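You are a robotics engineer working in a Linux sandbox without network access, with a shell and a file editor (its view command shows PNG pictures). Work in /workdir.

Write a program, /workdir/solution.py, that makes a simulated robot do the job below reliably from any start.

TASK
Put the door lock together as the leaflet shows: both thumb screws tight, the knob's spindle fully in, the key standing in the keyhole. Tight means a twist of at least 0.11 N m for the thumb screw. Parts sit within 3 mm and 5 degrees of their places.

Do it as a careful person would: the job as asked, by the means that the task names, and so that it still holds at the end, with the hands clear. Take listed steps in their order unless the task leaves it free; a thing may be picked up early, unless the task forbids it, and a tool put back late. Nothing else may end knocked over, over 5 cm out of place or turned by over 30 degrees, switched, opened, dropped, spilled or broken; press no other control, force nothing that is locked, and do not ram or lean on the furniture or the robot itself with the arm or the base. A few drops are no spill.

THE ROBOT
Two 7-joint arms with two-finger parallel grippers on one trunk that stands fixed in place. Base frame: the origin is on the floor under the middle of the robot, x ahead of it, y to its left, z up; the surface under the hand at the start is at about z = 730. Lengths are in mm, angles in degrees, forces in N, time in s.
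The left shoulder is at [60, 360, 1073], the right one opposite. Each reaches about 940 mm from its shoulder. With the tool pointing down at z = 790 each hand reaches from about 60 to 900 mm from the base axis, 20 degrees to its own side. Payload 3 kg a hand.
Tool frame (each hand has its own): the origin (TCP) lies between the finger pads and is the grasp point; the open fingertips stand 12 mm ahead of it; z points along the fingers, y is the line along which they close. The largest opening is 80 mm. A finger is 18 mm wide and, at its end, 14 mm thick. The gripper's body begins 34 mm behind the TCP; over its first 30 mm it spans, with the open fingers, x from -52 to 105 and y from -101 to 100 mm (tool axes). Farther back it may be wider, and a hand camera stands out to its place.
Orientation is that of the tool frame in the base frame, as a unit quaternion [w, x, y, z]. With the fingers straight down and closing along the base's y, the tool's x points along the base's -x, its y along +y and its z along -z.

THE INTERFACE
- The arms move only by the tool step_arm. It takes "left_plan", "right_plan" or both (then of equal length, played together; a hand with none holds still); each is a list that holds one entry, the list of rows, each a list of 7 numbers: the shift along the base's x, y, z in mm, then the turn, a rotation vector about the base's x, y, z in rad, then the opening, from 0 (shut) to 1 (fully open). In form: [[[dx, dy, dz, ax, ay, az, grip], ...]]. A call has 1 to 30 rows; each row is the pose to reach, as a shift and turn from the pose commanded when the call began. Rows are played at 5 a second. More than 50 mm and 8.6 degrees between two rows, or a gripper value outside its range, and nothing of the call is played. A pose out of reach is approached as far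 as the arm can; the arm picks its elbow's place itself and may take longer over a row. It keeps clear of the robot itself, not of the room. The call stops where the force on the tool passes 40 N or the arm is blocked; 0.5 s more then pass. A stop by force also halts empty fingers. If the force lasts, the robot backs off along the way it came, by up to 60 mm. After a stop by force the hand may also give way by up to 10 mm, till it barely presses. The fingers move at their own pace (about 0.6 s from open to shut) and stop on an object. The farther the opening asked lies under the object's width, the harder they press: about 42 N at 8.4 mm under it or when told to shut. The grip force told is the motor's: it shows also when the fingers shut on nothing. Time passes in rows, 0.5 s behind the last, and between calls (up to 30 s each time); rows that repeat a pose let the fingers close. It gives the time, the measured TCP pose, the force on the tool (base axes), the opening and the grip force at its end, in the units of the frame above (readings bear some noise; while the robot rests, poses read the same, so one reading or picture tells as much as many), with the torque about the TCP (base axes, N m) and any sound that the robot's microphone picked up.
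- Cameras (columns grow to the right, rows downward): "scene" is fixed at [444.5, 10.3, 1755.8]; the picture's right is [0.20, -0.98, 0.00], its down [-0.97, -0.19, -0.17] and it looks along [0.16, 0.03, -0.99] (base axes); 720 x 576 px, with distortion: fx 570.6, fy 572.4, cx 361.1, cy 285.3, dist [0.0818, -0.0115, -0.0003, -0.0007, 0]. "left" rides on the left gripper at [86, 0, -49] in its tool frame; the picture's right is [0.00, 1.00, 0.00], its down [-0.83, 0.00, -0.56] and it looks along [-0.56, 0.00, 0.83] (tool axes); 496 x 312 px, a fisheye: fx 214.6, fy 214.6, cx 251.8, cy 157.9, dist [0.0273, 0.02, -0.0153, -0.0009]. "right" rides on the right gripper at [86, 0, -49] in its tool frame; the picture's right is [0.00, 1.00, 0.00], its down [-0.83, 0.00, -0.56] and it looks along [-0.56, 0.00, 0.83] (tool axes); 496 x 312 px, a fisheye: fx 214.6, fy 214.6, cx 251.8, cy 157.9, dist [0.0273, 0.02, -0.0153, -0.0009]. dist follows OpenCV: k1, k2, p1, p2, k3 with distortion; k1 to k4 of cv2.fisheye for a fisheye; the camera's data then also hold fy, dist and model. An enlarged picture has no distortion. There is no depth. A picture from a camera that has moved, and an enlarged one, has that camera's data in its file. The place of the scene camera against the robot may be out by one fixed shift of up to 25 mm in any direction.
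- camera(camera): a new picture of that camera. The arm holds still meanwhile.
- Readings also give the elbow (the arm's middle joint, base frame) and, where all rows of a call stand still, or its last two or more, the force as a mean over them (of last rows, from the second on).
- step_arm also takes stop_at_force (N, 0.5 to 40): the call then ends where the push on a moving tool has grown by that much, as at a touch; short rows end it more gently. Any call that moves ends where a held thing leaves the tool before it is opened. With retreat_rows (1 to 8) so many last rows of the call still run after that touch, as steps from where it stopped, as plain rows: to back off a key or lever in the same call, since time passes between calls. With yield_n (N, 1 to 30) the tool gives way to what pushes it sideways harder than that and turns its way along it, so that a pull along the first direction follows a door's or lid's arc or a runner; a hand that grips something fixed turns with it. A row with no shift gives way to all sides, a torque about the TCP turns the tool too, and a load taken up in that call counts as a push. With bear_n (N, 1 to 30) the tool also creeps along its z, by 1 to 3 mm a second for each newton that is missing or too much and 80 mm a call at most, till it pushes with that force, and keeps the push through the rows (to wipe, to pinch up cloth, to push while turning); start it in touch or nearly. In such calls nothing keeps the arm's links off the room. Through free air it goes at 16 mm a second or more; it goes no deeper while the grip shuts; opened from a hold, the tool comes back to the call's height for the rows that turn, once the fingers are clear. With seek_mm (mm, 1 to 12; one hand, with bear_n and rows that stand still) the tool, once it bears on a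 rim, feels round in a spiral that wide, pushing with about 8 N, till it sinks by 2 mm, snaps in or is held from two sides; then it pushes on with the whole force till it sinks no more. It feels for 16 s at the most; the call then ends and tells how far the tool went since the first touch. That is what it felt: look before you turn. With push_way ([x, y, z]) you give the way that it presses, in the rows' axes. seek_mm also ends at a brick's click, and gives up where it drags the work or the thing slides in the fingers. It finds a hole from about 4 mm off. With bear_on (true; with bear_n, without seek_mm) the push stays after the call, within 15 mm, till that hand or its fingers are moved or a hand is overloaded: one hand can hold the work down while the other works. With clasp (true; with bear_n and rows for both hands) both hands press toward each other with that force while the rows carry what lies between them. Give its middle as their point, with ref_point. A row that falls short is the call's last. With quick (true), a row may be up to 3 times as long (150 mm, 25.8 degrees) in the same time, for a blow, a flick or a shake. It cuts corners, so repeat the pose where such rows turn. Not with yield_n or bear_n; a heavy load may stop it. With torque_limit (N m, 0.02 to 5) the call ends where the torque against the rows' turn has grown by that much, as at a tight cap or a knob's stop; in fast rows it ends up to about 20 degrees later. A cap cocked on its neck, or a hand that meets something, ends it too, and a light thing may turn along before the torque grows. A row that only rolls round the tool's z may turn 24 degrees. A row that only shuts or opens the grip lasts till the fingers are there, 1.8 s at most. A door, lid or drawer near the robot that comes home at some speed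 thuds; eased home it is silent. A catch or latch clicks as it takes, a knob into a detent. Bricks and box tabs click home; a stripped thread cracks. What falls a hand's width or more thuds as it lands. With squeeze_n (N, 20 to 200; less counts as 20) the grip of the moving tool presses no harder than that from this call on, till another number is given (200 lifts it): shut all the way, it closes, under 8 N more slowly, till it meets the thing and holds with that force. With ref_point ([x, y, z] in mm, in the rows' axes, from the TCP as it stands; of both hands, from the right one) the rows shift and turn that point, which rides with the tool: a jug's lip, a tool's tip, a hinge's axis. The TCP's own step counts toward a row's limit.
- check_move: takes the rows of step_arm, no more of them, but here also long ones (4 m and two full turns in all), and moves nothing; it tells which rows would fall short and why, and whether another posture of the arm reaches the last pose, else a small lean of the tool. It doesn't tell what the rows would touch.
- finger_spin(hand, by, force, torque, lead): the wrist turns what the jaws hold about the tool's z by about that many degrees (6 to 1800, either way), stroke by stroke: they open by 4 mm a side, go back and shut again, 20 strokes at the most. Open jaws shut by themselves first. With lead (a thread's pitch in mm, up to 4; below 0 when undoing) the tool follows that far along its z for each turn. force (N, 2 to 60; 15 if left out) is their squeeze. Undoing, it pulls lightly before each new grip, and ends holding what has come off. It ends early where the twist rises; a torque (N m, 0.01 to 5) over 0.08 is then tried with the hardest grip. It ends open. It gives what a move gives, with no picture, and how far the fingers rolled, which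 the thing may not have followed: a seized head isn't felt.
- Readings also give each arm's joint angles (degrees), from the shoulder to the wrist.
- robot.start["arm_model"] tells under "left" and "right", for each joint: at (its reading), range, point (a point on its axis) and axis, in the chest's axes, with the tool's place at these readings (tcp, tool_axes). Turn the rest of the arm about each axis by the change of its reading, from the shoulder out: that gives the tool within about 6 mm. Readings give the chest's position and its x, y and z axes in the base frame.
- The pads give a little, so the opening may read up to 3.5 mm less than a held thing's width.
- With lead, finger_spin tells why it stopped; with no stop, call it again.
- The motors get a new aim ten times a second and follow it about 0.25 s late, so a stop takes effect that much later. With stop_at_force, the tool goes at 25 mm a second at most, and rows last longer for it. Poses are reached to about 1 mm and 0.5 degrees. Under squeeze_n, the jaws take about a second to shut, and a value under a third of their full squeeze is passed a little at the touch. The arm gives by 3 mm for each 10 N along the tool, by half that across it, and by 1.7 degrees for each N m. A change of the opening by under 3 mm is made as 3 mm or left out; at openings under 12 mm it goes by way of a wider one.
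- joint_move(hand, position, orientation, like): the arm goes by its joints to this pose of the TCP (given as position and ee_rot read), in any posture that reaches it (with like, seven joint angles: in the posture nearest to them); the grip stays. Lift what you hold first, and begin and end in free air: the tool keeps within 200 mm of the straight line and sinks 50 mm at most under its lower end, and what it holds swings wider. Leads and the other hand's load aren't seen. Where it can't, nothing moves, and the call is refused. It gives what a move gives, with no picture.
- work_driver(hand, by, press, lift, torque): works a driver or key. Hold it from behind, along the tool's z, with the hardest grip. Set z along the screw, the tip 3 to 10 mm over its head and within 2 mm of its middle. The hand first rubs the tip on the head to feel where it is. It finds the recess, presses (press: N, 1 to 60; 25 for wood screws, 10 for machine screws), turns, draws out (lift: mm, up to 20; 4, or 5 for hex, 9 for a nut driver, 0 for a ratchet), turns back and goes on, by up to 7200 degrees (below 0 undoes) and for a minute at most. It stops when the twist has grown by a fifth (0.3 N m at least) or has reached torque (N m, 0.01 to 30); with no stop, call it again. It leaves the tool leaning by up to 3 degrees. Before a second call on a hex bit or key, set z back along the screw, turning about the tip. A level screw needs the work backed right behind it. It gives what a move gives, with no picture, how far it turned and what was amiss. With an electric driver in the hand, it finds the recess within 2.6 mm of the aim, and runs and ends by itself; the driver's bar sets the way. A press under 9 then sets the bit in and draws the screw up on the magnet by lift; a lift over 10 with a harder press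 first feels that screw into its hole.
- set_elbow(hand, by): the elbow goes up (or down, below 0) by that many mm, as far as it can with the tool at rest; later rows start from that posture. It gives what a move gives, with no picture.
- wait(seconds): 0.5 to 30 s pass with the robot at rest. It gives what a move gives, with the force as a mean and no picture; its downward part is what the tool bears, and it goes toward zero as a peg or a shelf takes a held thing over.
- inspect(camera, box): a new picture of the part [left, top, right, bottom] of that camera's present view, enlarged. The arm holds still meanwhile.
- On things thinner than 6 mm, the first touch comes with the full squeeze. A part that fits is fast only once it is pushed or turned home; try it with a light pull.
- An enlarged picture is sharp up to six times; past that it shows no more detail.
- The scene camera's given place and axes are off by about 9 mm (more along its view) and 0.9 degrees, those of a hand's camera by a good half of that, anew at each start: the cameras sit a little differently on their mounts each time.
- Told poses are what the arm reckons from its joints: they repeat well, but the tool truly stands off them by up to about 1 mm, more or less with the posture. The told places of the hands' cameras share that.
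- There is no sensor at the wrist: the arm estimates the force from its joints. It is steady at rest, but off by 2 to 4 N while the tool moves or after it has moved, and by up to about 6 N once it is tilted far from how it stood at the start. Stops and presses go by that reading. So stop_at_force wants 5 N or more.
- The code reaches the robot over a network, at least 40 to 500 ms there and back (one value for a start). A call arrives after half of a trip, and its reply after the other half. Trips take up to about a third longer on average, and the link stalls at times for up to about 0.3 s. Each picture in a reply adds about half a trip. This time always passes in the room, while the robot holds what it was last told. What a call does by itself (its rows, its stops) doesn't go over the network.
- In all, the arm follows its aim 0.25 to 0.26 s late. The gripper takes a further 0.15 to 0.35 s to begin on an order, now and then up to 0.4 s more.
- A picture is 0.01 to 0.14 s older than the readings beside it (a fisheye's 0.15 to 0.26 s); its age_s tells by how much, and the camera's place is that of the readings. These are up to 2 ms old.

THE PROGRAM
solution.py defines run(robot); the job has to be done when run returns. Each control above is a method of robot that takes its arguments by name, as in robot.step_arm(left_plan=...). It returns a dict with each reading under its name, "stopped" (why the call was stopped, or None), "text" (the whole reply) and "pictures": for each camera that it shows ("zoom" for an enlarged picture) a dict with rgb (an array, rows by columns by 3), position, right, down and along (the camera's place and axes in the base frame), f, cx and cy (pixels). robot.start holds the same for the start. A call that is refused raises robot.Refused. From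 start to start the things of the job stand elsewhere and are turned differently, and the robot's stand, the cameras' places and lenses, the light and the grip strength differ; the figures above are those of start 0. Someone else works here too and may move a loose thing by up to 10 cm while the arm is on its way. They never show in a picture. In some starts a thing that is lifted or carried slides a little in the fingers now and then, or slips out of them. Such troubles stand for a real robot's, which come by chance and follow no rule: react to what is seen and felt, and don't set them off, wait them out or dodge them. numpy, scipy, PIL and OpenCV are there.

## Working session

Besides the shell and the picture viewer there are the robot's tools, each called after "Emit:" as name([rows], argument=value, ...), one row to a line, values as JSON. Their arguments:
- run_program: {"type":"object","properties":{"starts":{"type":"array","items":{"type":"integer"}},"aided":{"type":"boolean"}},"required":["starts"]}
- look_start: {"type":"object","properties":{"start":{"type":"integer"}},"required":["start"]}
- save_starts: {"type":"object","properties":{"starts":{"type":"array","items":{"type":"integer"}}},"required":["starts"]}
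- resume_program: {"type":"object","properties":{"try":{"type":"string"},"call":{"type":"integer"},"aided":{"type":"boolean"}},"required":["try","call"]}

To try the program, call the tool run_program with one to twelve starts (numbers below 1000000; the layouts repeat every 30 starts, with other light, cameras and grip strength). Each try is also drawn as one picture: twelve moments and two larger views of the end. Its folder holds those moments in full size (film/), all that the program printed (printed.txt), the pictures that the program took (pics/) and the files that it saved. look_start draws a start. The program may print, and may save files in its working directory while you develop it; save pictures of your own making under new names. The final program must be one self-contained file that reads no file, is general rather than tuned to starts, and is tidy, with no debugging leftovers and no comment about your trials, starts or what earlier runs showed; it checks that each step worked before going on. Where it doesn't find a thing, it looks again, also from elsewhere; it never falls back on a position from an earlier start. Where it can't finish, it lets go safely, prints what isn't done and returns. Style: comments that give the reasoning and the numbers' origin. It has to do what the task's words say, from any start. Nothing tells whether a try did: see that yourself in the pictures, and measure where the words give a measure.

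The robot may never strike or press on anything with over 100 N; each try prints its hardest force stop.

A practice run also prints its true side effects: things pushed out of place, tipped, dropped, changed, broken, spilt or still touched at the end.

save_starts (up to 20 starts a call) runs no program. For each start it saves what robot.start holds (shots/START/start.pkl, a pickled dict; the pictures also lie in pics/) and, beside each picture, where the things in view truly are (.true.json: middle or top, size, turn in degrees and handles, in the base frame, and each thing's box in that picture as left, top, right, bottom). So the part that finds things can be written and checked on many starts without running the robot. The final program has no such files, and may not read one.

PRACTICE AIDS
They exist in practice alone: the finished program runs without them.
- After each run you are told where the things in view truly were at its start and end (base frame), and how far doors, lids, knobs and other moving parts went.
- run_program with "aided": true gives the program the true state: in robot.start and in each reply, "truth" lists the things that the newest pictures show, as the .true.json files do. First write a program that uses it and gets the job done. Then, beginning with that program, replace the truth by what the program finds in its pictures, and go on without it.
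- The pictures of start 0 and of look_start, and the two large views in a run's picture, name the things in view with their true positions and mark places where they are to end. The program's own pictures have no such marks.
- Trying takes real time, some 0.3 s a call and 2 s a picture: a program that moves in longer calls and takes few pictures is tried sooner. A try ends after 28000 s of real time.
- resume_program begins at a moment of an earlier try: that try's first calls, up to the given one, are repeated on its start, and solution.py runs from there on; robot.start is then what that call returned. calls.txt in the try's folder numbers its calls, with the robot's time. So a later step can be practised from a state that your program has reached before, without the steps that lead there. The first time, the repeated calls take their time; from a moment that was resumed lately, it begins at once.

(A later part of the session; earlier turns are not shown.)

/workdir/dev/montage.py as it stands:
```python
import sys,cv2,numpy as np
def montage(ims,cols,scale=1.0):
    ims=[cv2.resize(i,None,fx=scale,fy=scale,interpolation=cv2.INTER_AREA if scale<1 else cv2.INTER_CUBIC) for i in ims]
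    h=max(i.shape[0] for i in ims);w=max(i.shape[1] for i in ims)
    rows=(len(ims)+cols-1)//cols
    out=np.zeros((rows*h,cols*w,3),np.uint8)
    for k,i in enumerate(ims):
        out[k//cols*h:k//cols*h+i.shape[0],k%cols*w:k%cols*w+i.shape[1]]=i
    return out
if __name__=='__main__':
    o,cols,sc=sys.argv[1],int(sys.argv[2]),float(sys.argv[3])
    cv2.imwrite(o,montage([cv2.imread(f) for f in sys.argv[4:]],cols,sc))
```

View /workdir/out/m0.png

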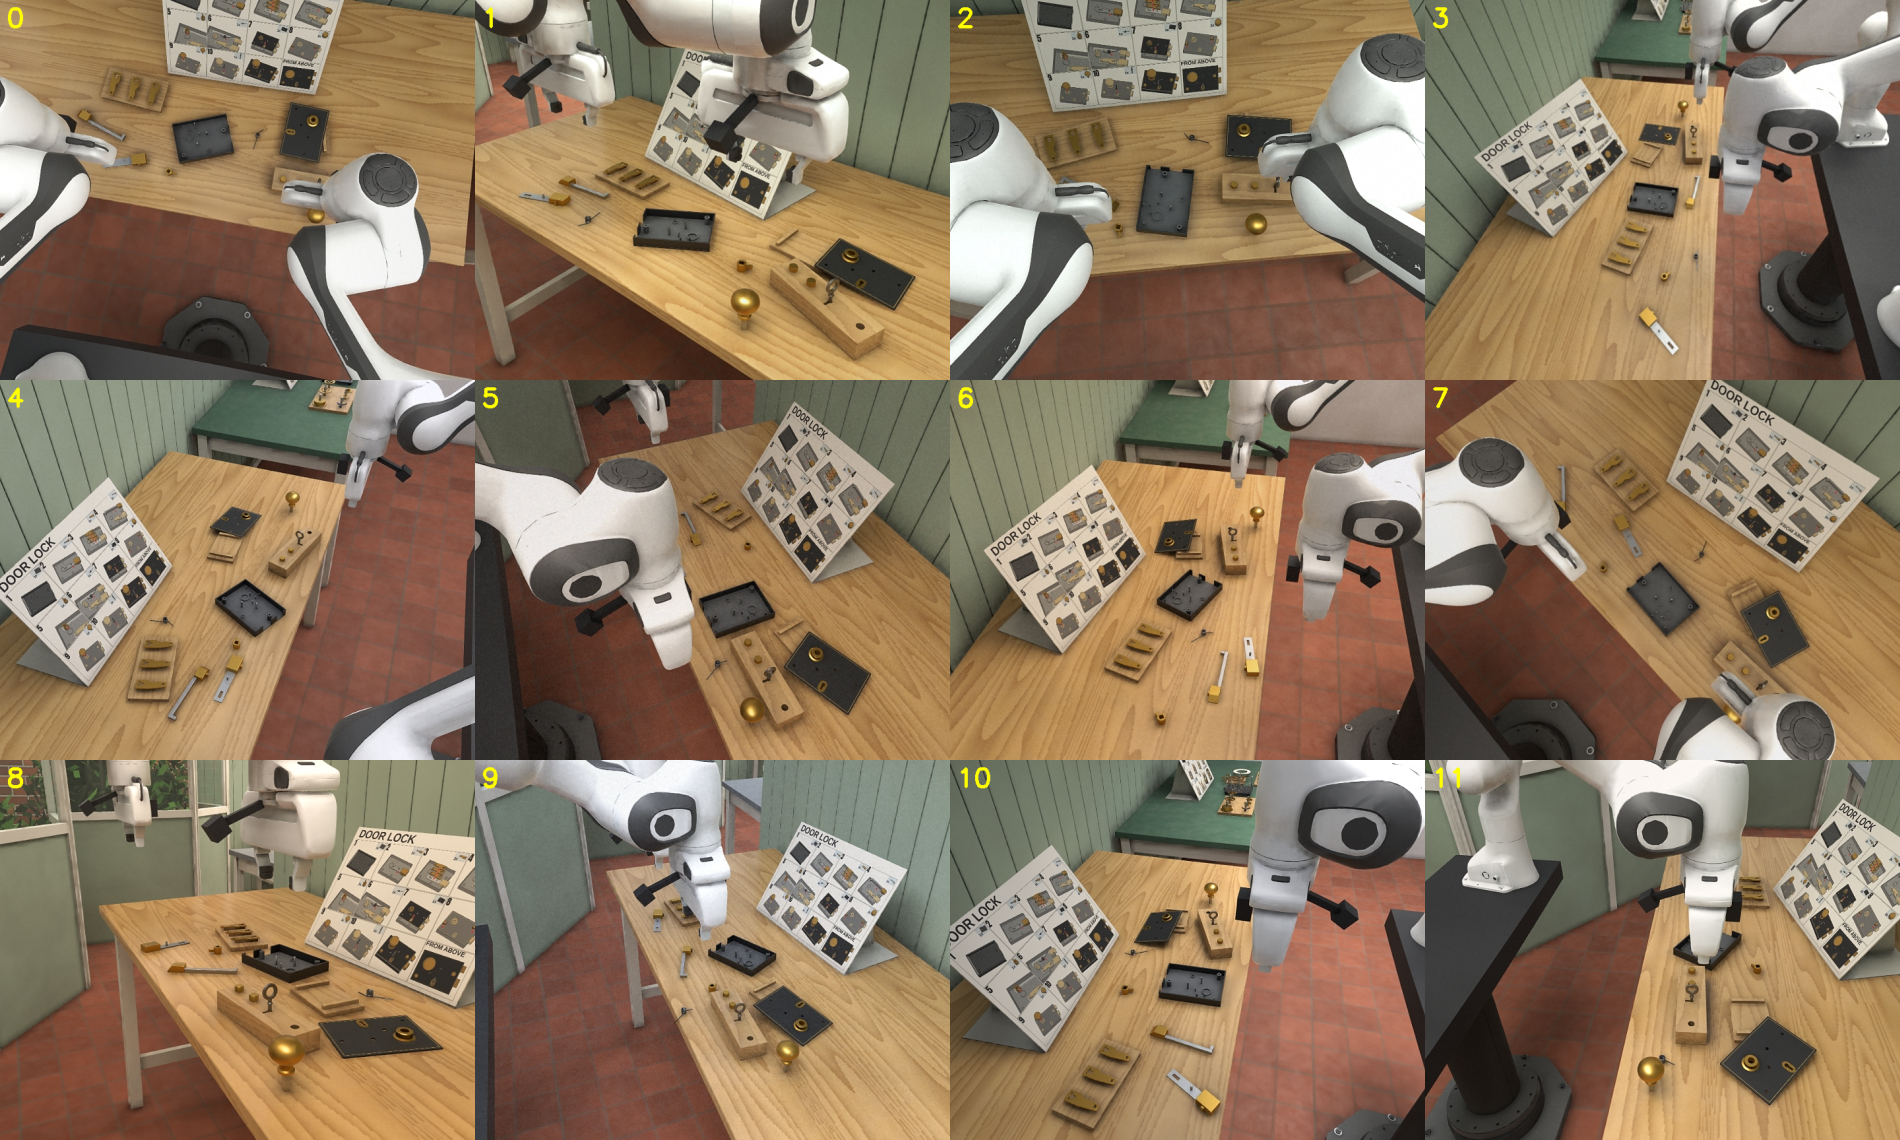

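View /workdir/out/m1.png

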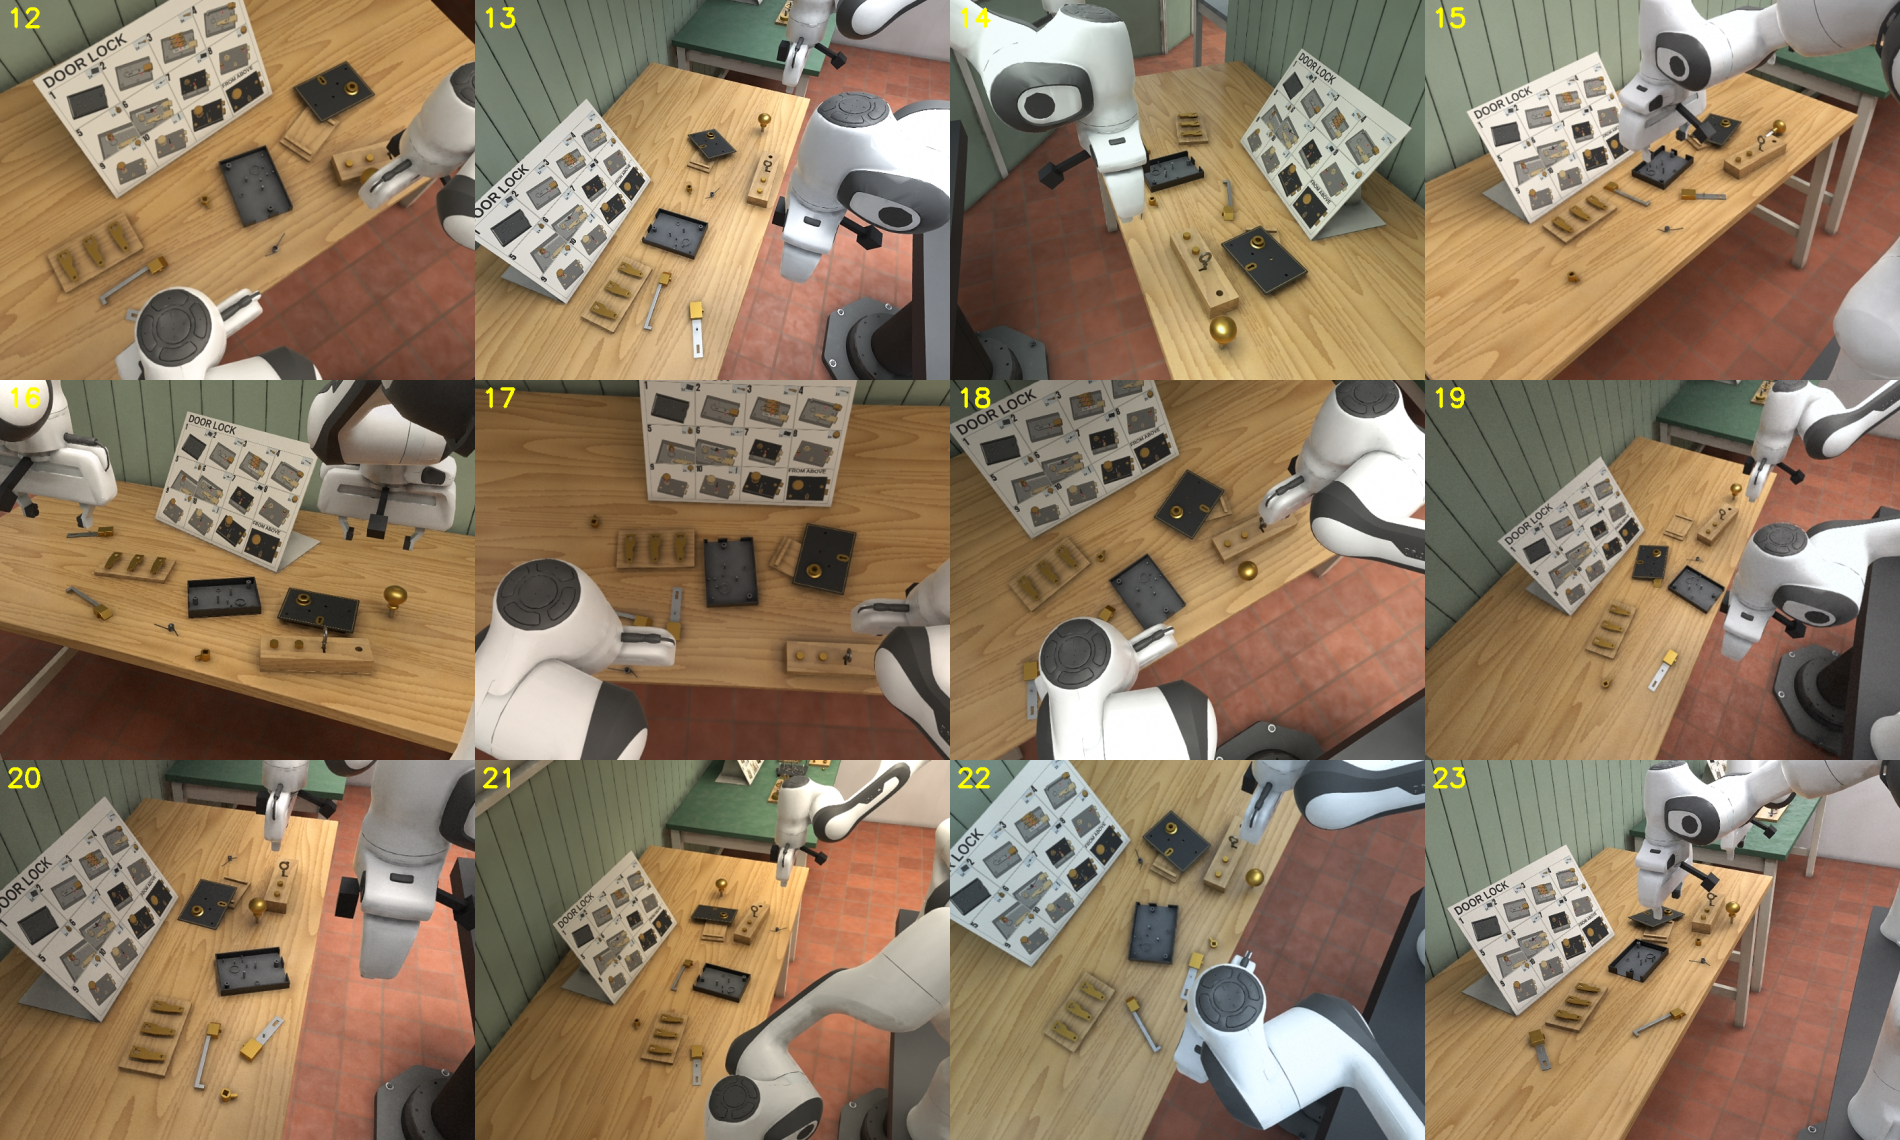

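```bash
cd /workdir; python3 - <<'E'
import json,collections
T=collections.defaultdict(list)
for s in range(30):
    seen={}
    for c in ['scene','left','right']:
        for t in json.load(open(f'shots/{s}/pics/000_{c}.true.json'))['things']:
            seen[(t['name'],tuple(t['centre']))]=t
    for t in seen.values(): T[t['name']].append((s,t))
for n,l in T.items():
    print(n, len(l), l[0][1]['size'])
    print('  '+' | '.join(f"{s}:{int(t['centre'][0])},{int(t['centre'][1])},{int(t['centre'][2])} y{int(t['yaw'])}"+(f" t{t['tilt']}" if t['tilt'] else '') for s,t in l if n not in('lock lever','thumb screw') or s<3))
E
```

```text
lock case 30 [152.0, 110.0, 24.0]
  0:726,135,742 y-68 | 1:693,50,742 y122 | 2:660,32,742 y-12 | 3:728,76,742 y-2 | 4:695,-34,742 y153 | 5:668,-136,742 y179 | 6:731,51,742 y-114 | 7:649,-1,742 y87 | 8:786,15,742 y104 | 9:807,80,742 y118 | 10:692,-13,742 y2 | 11:671,79,742 y60 | 12:707,-71,742 y167 | 13:796,158,742 y2 | 14:688,19,742 y4 | 15:784,48,742 y-82 | 16:730,79,742 y116 | 17:756,-6,742 y5 | 18:658,59,742 y-174 | 19:655,162,742 y169 | 20:646,81,742 y-157 | 21:677,34,742 y-5 | 22:716,-83,742 y-69 | 23:731,77,742 y87 | 24:748,30,742 y-58 | 25:679,146,742 y-85 | 26:799,59,742 y-7 | 27:645,38,742 y94 | 28:711,159,742 y-90 | 29:770,75,742 y-89
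dead bolt 30 [118.0, 32.0, 15.0]
  0:623,333,737 y-72 | 1:599,369,737 y-68 | 2:643,430,737 y-90 | 3:644,469,737 y-39 | 4:669,186,737 y-92 | 5:595,76,737 y85 | 6:553,227,737 y102 | 7:703,180,737 y74 | 8:594,252,737 y-169 | 9:643,352,737 y72 | 10:633,265,737 y152 | 11:570,367,737 y38 | 12:585,245,737 y-136 | 13:642,369,737 y-64 | 14:605,130,737 y7 | 15:624,63,737 y41 | 16:878,511,737 y-64 | 17:659,110,737 y179 | 18:598,375,737 y-24 | 19:636,446,737 y-97 | 20:586,238,737 y66 | 21:657,343,737 y-72 | 22:579,-27,737 y-81 | 23:784,471,737 y-42 | 24:609,302,737 y-81 | 25:728,327,737 y-95 | 26:640,243,737 y-26 | 27:799,-6,737 y-87 | 28:568,234,737 y75 | 29:576,315,737 y-77
latch bolt 30 [144.0, 26.0, 15.0]
  0:714,416,737 y72 | 1:689,338,737 y98 | 2:692,203,737 y-122 | 3:603,21,737 y84 | 4:735,247,737 y-96 | 5:672,182,737 y-94 | 6:617,302,737 y89 | 7:657,400,737 y-129 | 8:620,62,737 y150 | 9:657,110,737 y69 | 10:679,153,737 y-8 | 11:655,345,737 y-90 | 12:674,241,737 y-89 | 13:756,340,737 y-82 | 14:784,-137,737 y-112 | 15:777,196,737 y9 | 16:618,347,737 y-112 | 17:643,226,737 y-100 | 18:638,208,737 y-63 | 19:798,141,737 y106 | 20:677,301,737 y-85 | 21:807,30,737 y-92 | 22:631,125,737 y-31 | 23:571,285,737 y-121 | 24:682,274,737 y-97 | 25:772,135,737 y-90 | 26:715,423,737 y-158 | 27:678,241,737 y-68 | 28:682,403,737 y-100 | 29:676,386,737 y-89
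square-holed follower 30 [19.0, 28.0, 17.0]
  0:616,204,739 y152 | 1:686,-128,739 y-162 | 2:602,140,739 y75 | 3:648,335,739 y119 | 4:686,86,739 y177 | 5:795,49,739 y-39 | 6:718,435,739 y-150 | 7:599,162,739 y-66 | 8:685,156,739 y37 | 9:682,-32,739 y-72 | 10:847,46,739 y87 | 11:787,0,739 y15 | 12:734,37,739 y64 | 13:824,3,739 y12 | 14:608,-87,739 y-180 | 15:653,481,739 y84 | 16:549,49,739 y16 | 17:865,301,739 y-108 | 18:791,107,739 y-166 | 19:755,542,739 y142 | 20:619,375,739 y80 | 21:869,259,739 y-3 | 22:570,-128,739 y-150 | 23:611,-79,739 y-165 | 24:555,-195,739 y159 | 25:577,37,739 y154 | 26:536,181,739 y101 | 27:590,231,739 y104 | 28:872,120,739 y19 | 29:648,3,739 y-165
latch spring 30 [62.0, 24.0, 14.0]
  0:756,-12,737 y150 | 1:611,224,737 y-9 | 2:811,-49,737 y-132 | 3:568,269,737 y79 | 4:890,86,737 y-10 | 5:560,-259,737 y-172 | 6:675,187,737 y28 | 7:808,20,737 y2 | 8:860,-191,737 y-69 | 9:579,-98,737 y-162 | 10:879,-105,737 y-173 | 11:586,-291,737 y171 | 12:577,-35,737 y-87 | 13:751,-16,737 y-129 | 14:564,-96,737 y86 | 15:603,218,737 y-148 | 16:601,150,737 y61 | 17:535,204,737 y62 | 18:568,-384,737 y103 | 19:704,50,737 y0 | 20:812,-335,737 y46 | 21:557,-276,737 y-164 | 22:851,-248,737 y-64 | 23:573,10,737 y-13 | 24:872,-325,737 y-132 | 25:851,269,737 y-143 | 26:599,-357,737 y51 | 27:890,52,737 y-62 | 28:543,-19,737 y-108 | 29:646,207,737 y17
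lock lever 90 [67.0, 22.0, 3.0]
  0:829,402,751 y-4 | 0:825,347,751 y-4 | 0:822,293,751 y-4 | 1:782,335,751 y0 | 1:782,280,751 y0 | 1:782,225,751 y0 | 2:806,282,751 y13 | 2:818,228,751 y13 | 2:830,174,751 y13
lock cover 30 [152.0, 110.0, 14.0]
  0:792,-136,755 y177 | 1:815,-306,746 y-88 t7 | 2:791,-194,755 y-100 | 3:763,-267,737 y-4 | 4:857,-361,746 y84 t7 | 5:771,-363,750 y-61 t8 | 6:825,-192,754 y-88 t14 | 7:791,-242,751 y-105 t11 | 8:772,-311,737 y167 | 9:813,-200,750 y113 t10 | 10:847,-221,753 y89 t15 | 11:791,-265,748 y51 t7 | 12:795,-350,747 y88 t7 | 13:831,-208,753 y140 t10 | 14:769,-346,755 y-80 | 15:787,-197,755 y104 | 16:747,-127,755 y-88 | 17:794,-209,755 y-14 t8 | 18:798,-138,755 y-63 | 19:841,127,746 y109 t6 | 20:810,-116,750 y-97 t10 | 21:796,-292,748 y2 t11 | 22:779,-333,755 y163 | 23:782,-153,751 y71 t9 | 24:790,-193,755 y-87 | 25:749,-155,750 y-98 t9 | 26:633,31,737 y102 | 27:869,-65,745 y94 t8 | 28:779,-81,755 y-66 | 29:785,-227,752 y36 t10
door knob 30 [46.0, 46.0, 74.0]
  0:570,-193,767 y-126 | 1:567,-213,767 y50 | 2:574,-149,767 y9 | 3:685,-395,767 y60 | 4:712,-481,767 y-34 | 5:574,-389,767 y-175 | 6:590,-308,767 y-62 | 7:574,-297,767 y89 | 8:575,-382,767 y-87 | 9:723,-339,767 y88 | 10:726,-411,767 y-46 | 11:582,-349,767 y89 | 12:573,-266,767 y82 | 13:688,-347,767 y145 | 14:611,-486,767 y24 | 15:652,-317,745 y127 t72 | 16:795,-268,767 y26 | 17:588,-406,767 y-140 | 18:576,-157,767 y95 | 19:683,-310,767 y53 | 20:670,-90,767 y163 | 21:806,-416,767 y172 | 22:547,-311,767 y-161 | 23:555,-228,767 y94 | 24:711,-410,746 y90 t71 | 25:845,86,767 y-101 | 26:709,-378,767 y-153 | 27:731,-433,767 y137 | 28:563,-182,767 y-95 | 29:555,-263,767 y23
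iron key 30 [9.0, 27.0, 76.0]
  0:649,-187,774 y-90 | 1:675,-305,774 y-108 | 2:660,-207,774 y-97 | 3:626,-227,774 y-82 | 4:638,-293,774 y-105 | 5:639,-340,774 y-90 | 6:649,-176,774 y-77 | 7:665,-302,774 y-87 | 8:627,-233,774 y-82 | 9:680,-197,774 y-92 | 10:687,-245,774 y-67 | 11:640,-156,774 y-87 | 12:600,-340,774 y-108 | 13:620,-136,774 y-87 | 14:639,-343,774 y-87 | 15:612,-175,774 y-97 | 16:615,-162,774 y-72 | 17:574,-239,774 y-90 | 18:652,-247,774 y-93 | 19:685,-150,774 y-102 | 20:635,-255,774 y-90 | 21:649,-285,774 y-98 | 22:637,-375,774 y-88 | 23:636,-251,774 y-85 | 24:646,-291,774 y-85 | 25:632,-147,774 y-89 | 26:618,-206,774 y-86 | 27:701,-219,774 y-75 | 28:647,-122,774 y-87 | 29:640,-253,774 y-91
thumb screw 60 [16.0, 16.0, 20.0]
  0:648,-97,767 y-90 | 0:648,-142,767 y-90 | 1:703,-219,767 y-108 | 1:689,-262,767 y-108 | 2:670,-118,767 y-97 | 2:665,-162,767 y-97
screw holder 30 [200.0, 60.0, 36.0]
  0:649,-172,748 y-90 | 1:680,-290,748 y-108 | 2:662,-192,748 y-97 | 3:624,-212,748 y-82 | 4:642,-279,748 y-105 | 5:639,-325,748 y-90 | 6:646,-162,748 y-77 | 7:664,-287,748 y-87 | 8:625,-218,748 y-82 | 9:681,-182,748 y-92 | 10:681,-231,748 y-67 | 11:640,-141,748 y-87 | 12:605,-325,748 y-108 | 13:620,-121,748 y-87 | 14:638,-328,748 y-87 | 15:614,-160,748 y-97 | 16:611,-148,748 y-72 | 17:574,-224,748 y-90 | 18:653,-232,748 y-93 | 19:688,-135,748 y-102 | 20:635,-240,748 y-90 | 21:651,-270,748 y-98 | 22:637,-360,748 y-88 | 23:635,-236,748 y-85 | 24:645,-276,748 y-85 | 25:631,-132,748 y-89 | 26:617,-191,748 y-86 | 27:697,-205,748 y-75 | 28:646,-107,748 y-87 | 29:640,-238,748 y-91
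cover holder 28 [120.0, 80.0, 18.0]
  0:775,-149,739 y-78 | 1:811,-188,739 y-93 | 2:814,-210,739 y-106 | 3:791,-138,739 y-107 | 4:844,-237,739 y-86 | 5:766,-281,739 y-82 | 6:778,-163,739 y-78 | 7:794,-167,739 y-109 | 8:770,-170,739 y-90 | 9:813,-122,739 y-73 | 11:764,-165,739 y-85 | 12:745,-244,739 y-71 | 13:830,-148,739 y-93 | 14:789,-312,739 y-113 | 15:788,-156,739 y-108 | 16:747,-127,739 y-88 | 17:785,-161,739 y-116 | 18:779,-169,739 y-104 | 19:820,-70,739 y-90 | 20:771,-188,739 y-99 | 21:771,-213,739 y-84 | 22:767,-291,739 y-94 | 23:747,-88,739 y-78 | 25:754,-72,739 y-86 | 26:770,-170,739 y-90 | 27:829,-199,739 y-91 | 28:750,-123,739 y-85 | 29:766,-163,739 y-86
lever holder 21 [170.0, 90.0, 20.0]
  0:829,347,740 y-94 | 1:785,280,740 y-90 | 2:821,229,740 y-77 | 3:772,253,740 y-103 | 5:793,220,740 y-71 | 7:804,304,740 y-92 | 8:777,227,740 y-98 | 9:745,386,740 y-86 | 10:812,286,740 y-100 | 11:795,364,740 y-89 | 12:770,276,740 y-92 | 14:821,210,740 y-105 | 15:796,341,740 y-89 | 16:775,318,740 y-82 | 18:816,231,740 y-78 | 19:830,400,740 y-84 | 22:782,170,740 y-95 | 23:789,309,740 y-85 | 24:788,324,740 y-79 | 26:811,242,740 y-97 | 29:784,269,740 y-84
lock leaflet 2 [420.0, 193.0, 265.0]
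  20:1002,72,863 y-92 | 24:1010,68,863 y-82
```

```bash
cd /workdir; cat > solution.py <<'E'
import numpy as np, cv2
def run(robot):
    print([m for m in dir(robot) if not m.startswith('_')])
    # leaflet cells in start 17's scene view
    xs=[255,335,405,485,570]; ys=[0,62,125,190]
    k=0
    for j in range(3):
        for i in range(4):
            box=[max(0,xs[i]-12),max(0,ys[j]-8),xs[i+1]+12,ys[j+1]+8]
            r=robot.inspect(camera='scene',box=box)
            z=r['pictures']['zoom']
            if k==0: print(r['text'],{a:(b.shape if a=='rgb' else b) for a,b in z.items()}, r.keys())
            cv2.imwrite(f'leaf{k}.png',z['rgb'][:,:,::-1]); k+=1
E
```

```text
(no output)
```

Emit:
run_program(starts=[17])

```text
start 17: the program ran to its end; ended at 7 s after 12 calls; force stops 0; side effects: none; picture: runs/004_start17/film.png
truly, at the start (base frame, mm): lock case middle [756.0, -6.0, 742.0], turned 5.0 degrees; dead bolt middle [659.0, 110.0, 737.0], turned 179.0 degrees; latch bolt middle [643.0, 226.0, 737.0], turned -100.0 degrees; square-holed follower middle [865.0, 301.0, 739.0], turned -108.0 degrees; latch spring middle [535.0, 204.0, 737.0], turned 62.0 degrees; lock lever middle [797.0, 215.0, 751.0], turned 4.0 degrees; lock lever middle [801.0, 160.0, 751.0], turned 4.0 degrees; lock lever middle [804.0, 105.0, 751.0], turned 4.0 degrees; lock cover middle [794.0, -209.0, 755.0], turned -14.0 degrees; door knob middle [588.0, -406.0, 767.0], turned -140.0 degrees; iron key middle [574.0, -239.0, 774.0], turned -90.0 degrees; thumb screw middle [573.0, -149.0, 767.0], turned -90.0 degrees; thumb screw middle [574.0, -194.0, 767.0], turned -90.0 degrees; screw holder middle [574.0, -224.0, 748.0], turned -90.0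 degrees; cover holder middle [785.0, -161.0, 739.0], turned -116.0 degrees
truly, at the end (base frame, mm): lock case middle [756.0, -6.0, 742.0], turned 5.0 degrees; dead bolt middle [659.0, 110.0, 737.0], turned 179.0 degrees; latch bolt middle [643.0, 226.0, 737.0], turned -100.0 degrees; square-holed follower middle [865.0, 301.0, 739.0], turned -108.0 degrees; latch spring middle [535.0, 204.0, 737.0], turned 62.0 degrees; lock lever middle [797.0, 215.0, 751.0], turned 4.0 degrees; lock lever middle [801.0, 160.0, 751.0], turned 4.0 degrees; lock lever middle [804.0, 105.0, 751.0], turned 4.0 degrees; lock cover middle [794.0, -209.0, 755.0], turned -14.0 degrees; door knob middle [588.0, -406.0, 767.0], turned -140.0 degrees; iron key middle [574.0, -239.0, 774.0], turned -90.0 degrees; thumb screw middle [573.0, -149.0, 767.0], turned -90.0 degrees; thumb screw middle [574.0, -194.0, 767.0], turned -90.0 degrees; screw holder middle [574.0, -224.0, 748.0], turned -90.0 degrees; cover holder middle [785.0, -161.0, 739.0], turned -116.0 degrees
['Refused', 'start']
6.98 times; it has an f, cx and cy of its own {'position': array([ 375.3,   19.9, 1764.7]), 'right': array([ 0.0506, -0.9987,  0.    ]), 'down': array([-0.9327, -0.0472, -0.3575]), 'along': array([ 0.357 ,  0.0181, -0.9339]), 'f': 5341.3, 'cx': 816.5, 'cy': 2013.1, 'age_s': 0.124, 'rgb': (579, 720, 3)} dict_keys(['stopped', 'text', '6.98 times; it has an f, cx and cy of its own', 'pictures'])
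```

```bash
cd /workdir; ls -R runs/004_start17 | head -50; cat runs/004_start17/calls.txt; D=runs/004_start17; F=$(find $D -name 'leaf0.png' -printf '%h'); python3 dev/montage.py out/l0.png 2 1.2 $F/leaf{0,1,2,3}.png;  python3 dev/montage.py out/l1.png 2 1.2 $F/leaf{4,5,6,7}.png;  python3 dev/montage.py out/l2.png 2 1.2 $F/leaf{8,9,10,11}.png
```

```text
runs/004_start17:
calls.txt
film
film.png
leaf0.png
leaf1.png
leaf10.png
leaf11.png
leaf2.png
leaf3.png
leaf4.png
leaf5.png
leaf6.png
leaf7.png
leaf8.png
leaf9.png
pics
printed.txt
solution.py

runs/004_start17/film:
00_0s.png
01_0s.png
02_0s.png
03_5s.png
04_5s.png
05_5s.png
06_5s.png
07_5s.png
08_5s.png
09_7s.png
10_7s.png
11_7s.png

runs/004_start17/pics:
000_left.json
000_left.png
000_right.json
000_right.png
000_scene.json
000_scene.png
001_zoom.json
001_zoom.png
002_zoom.json
002_zoom.png
003_zoom.json
003_zoom.png
004_zoom.json
004_zoom.png
005_zoom.json
1 0.2 s inspect
2 0.8 s inspect
3 1.4 s inspect
4 2.0 s inspect
5 2.7 s inspect
6 3.2 s inspect
7 3.9 s inspect
8 4.5 s inspect
9 5.1 s inspect
10 5.7 s inspect
11 6.3 s inspect
12 6.9 s inspect
```

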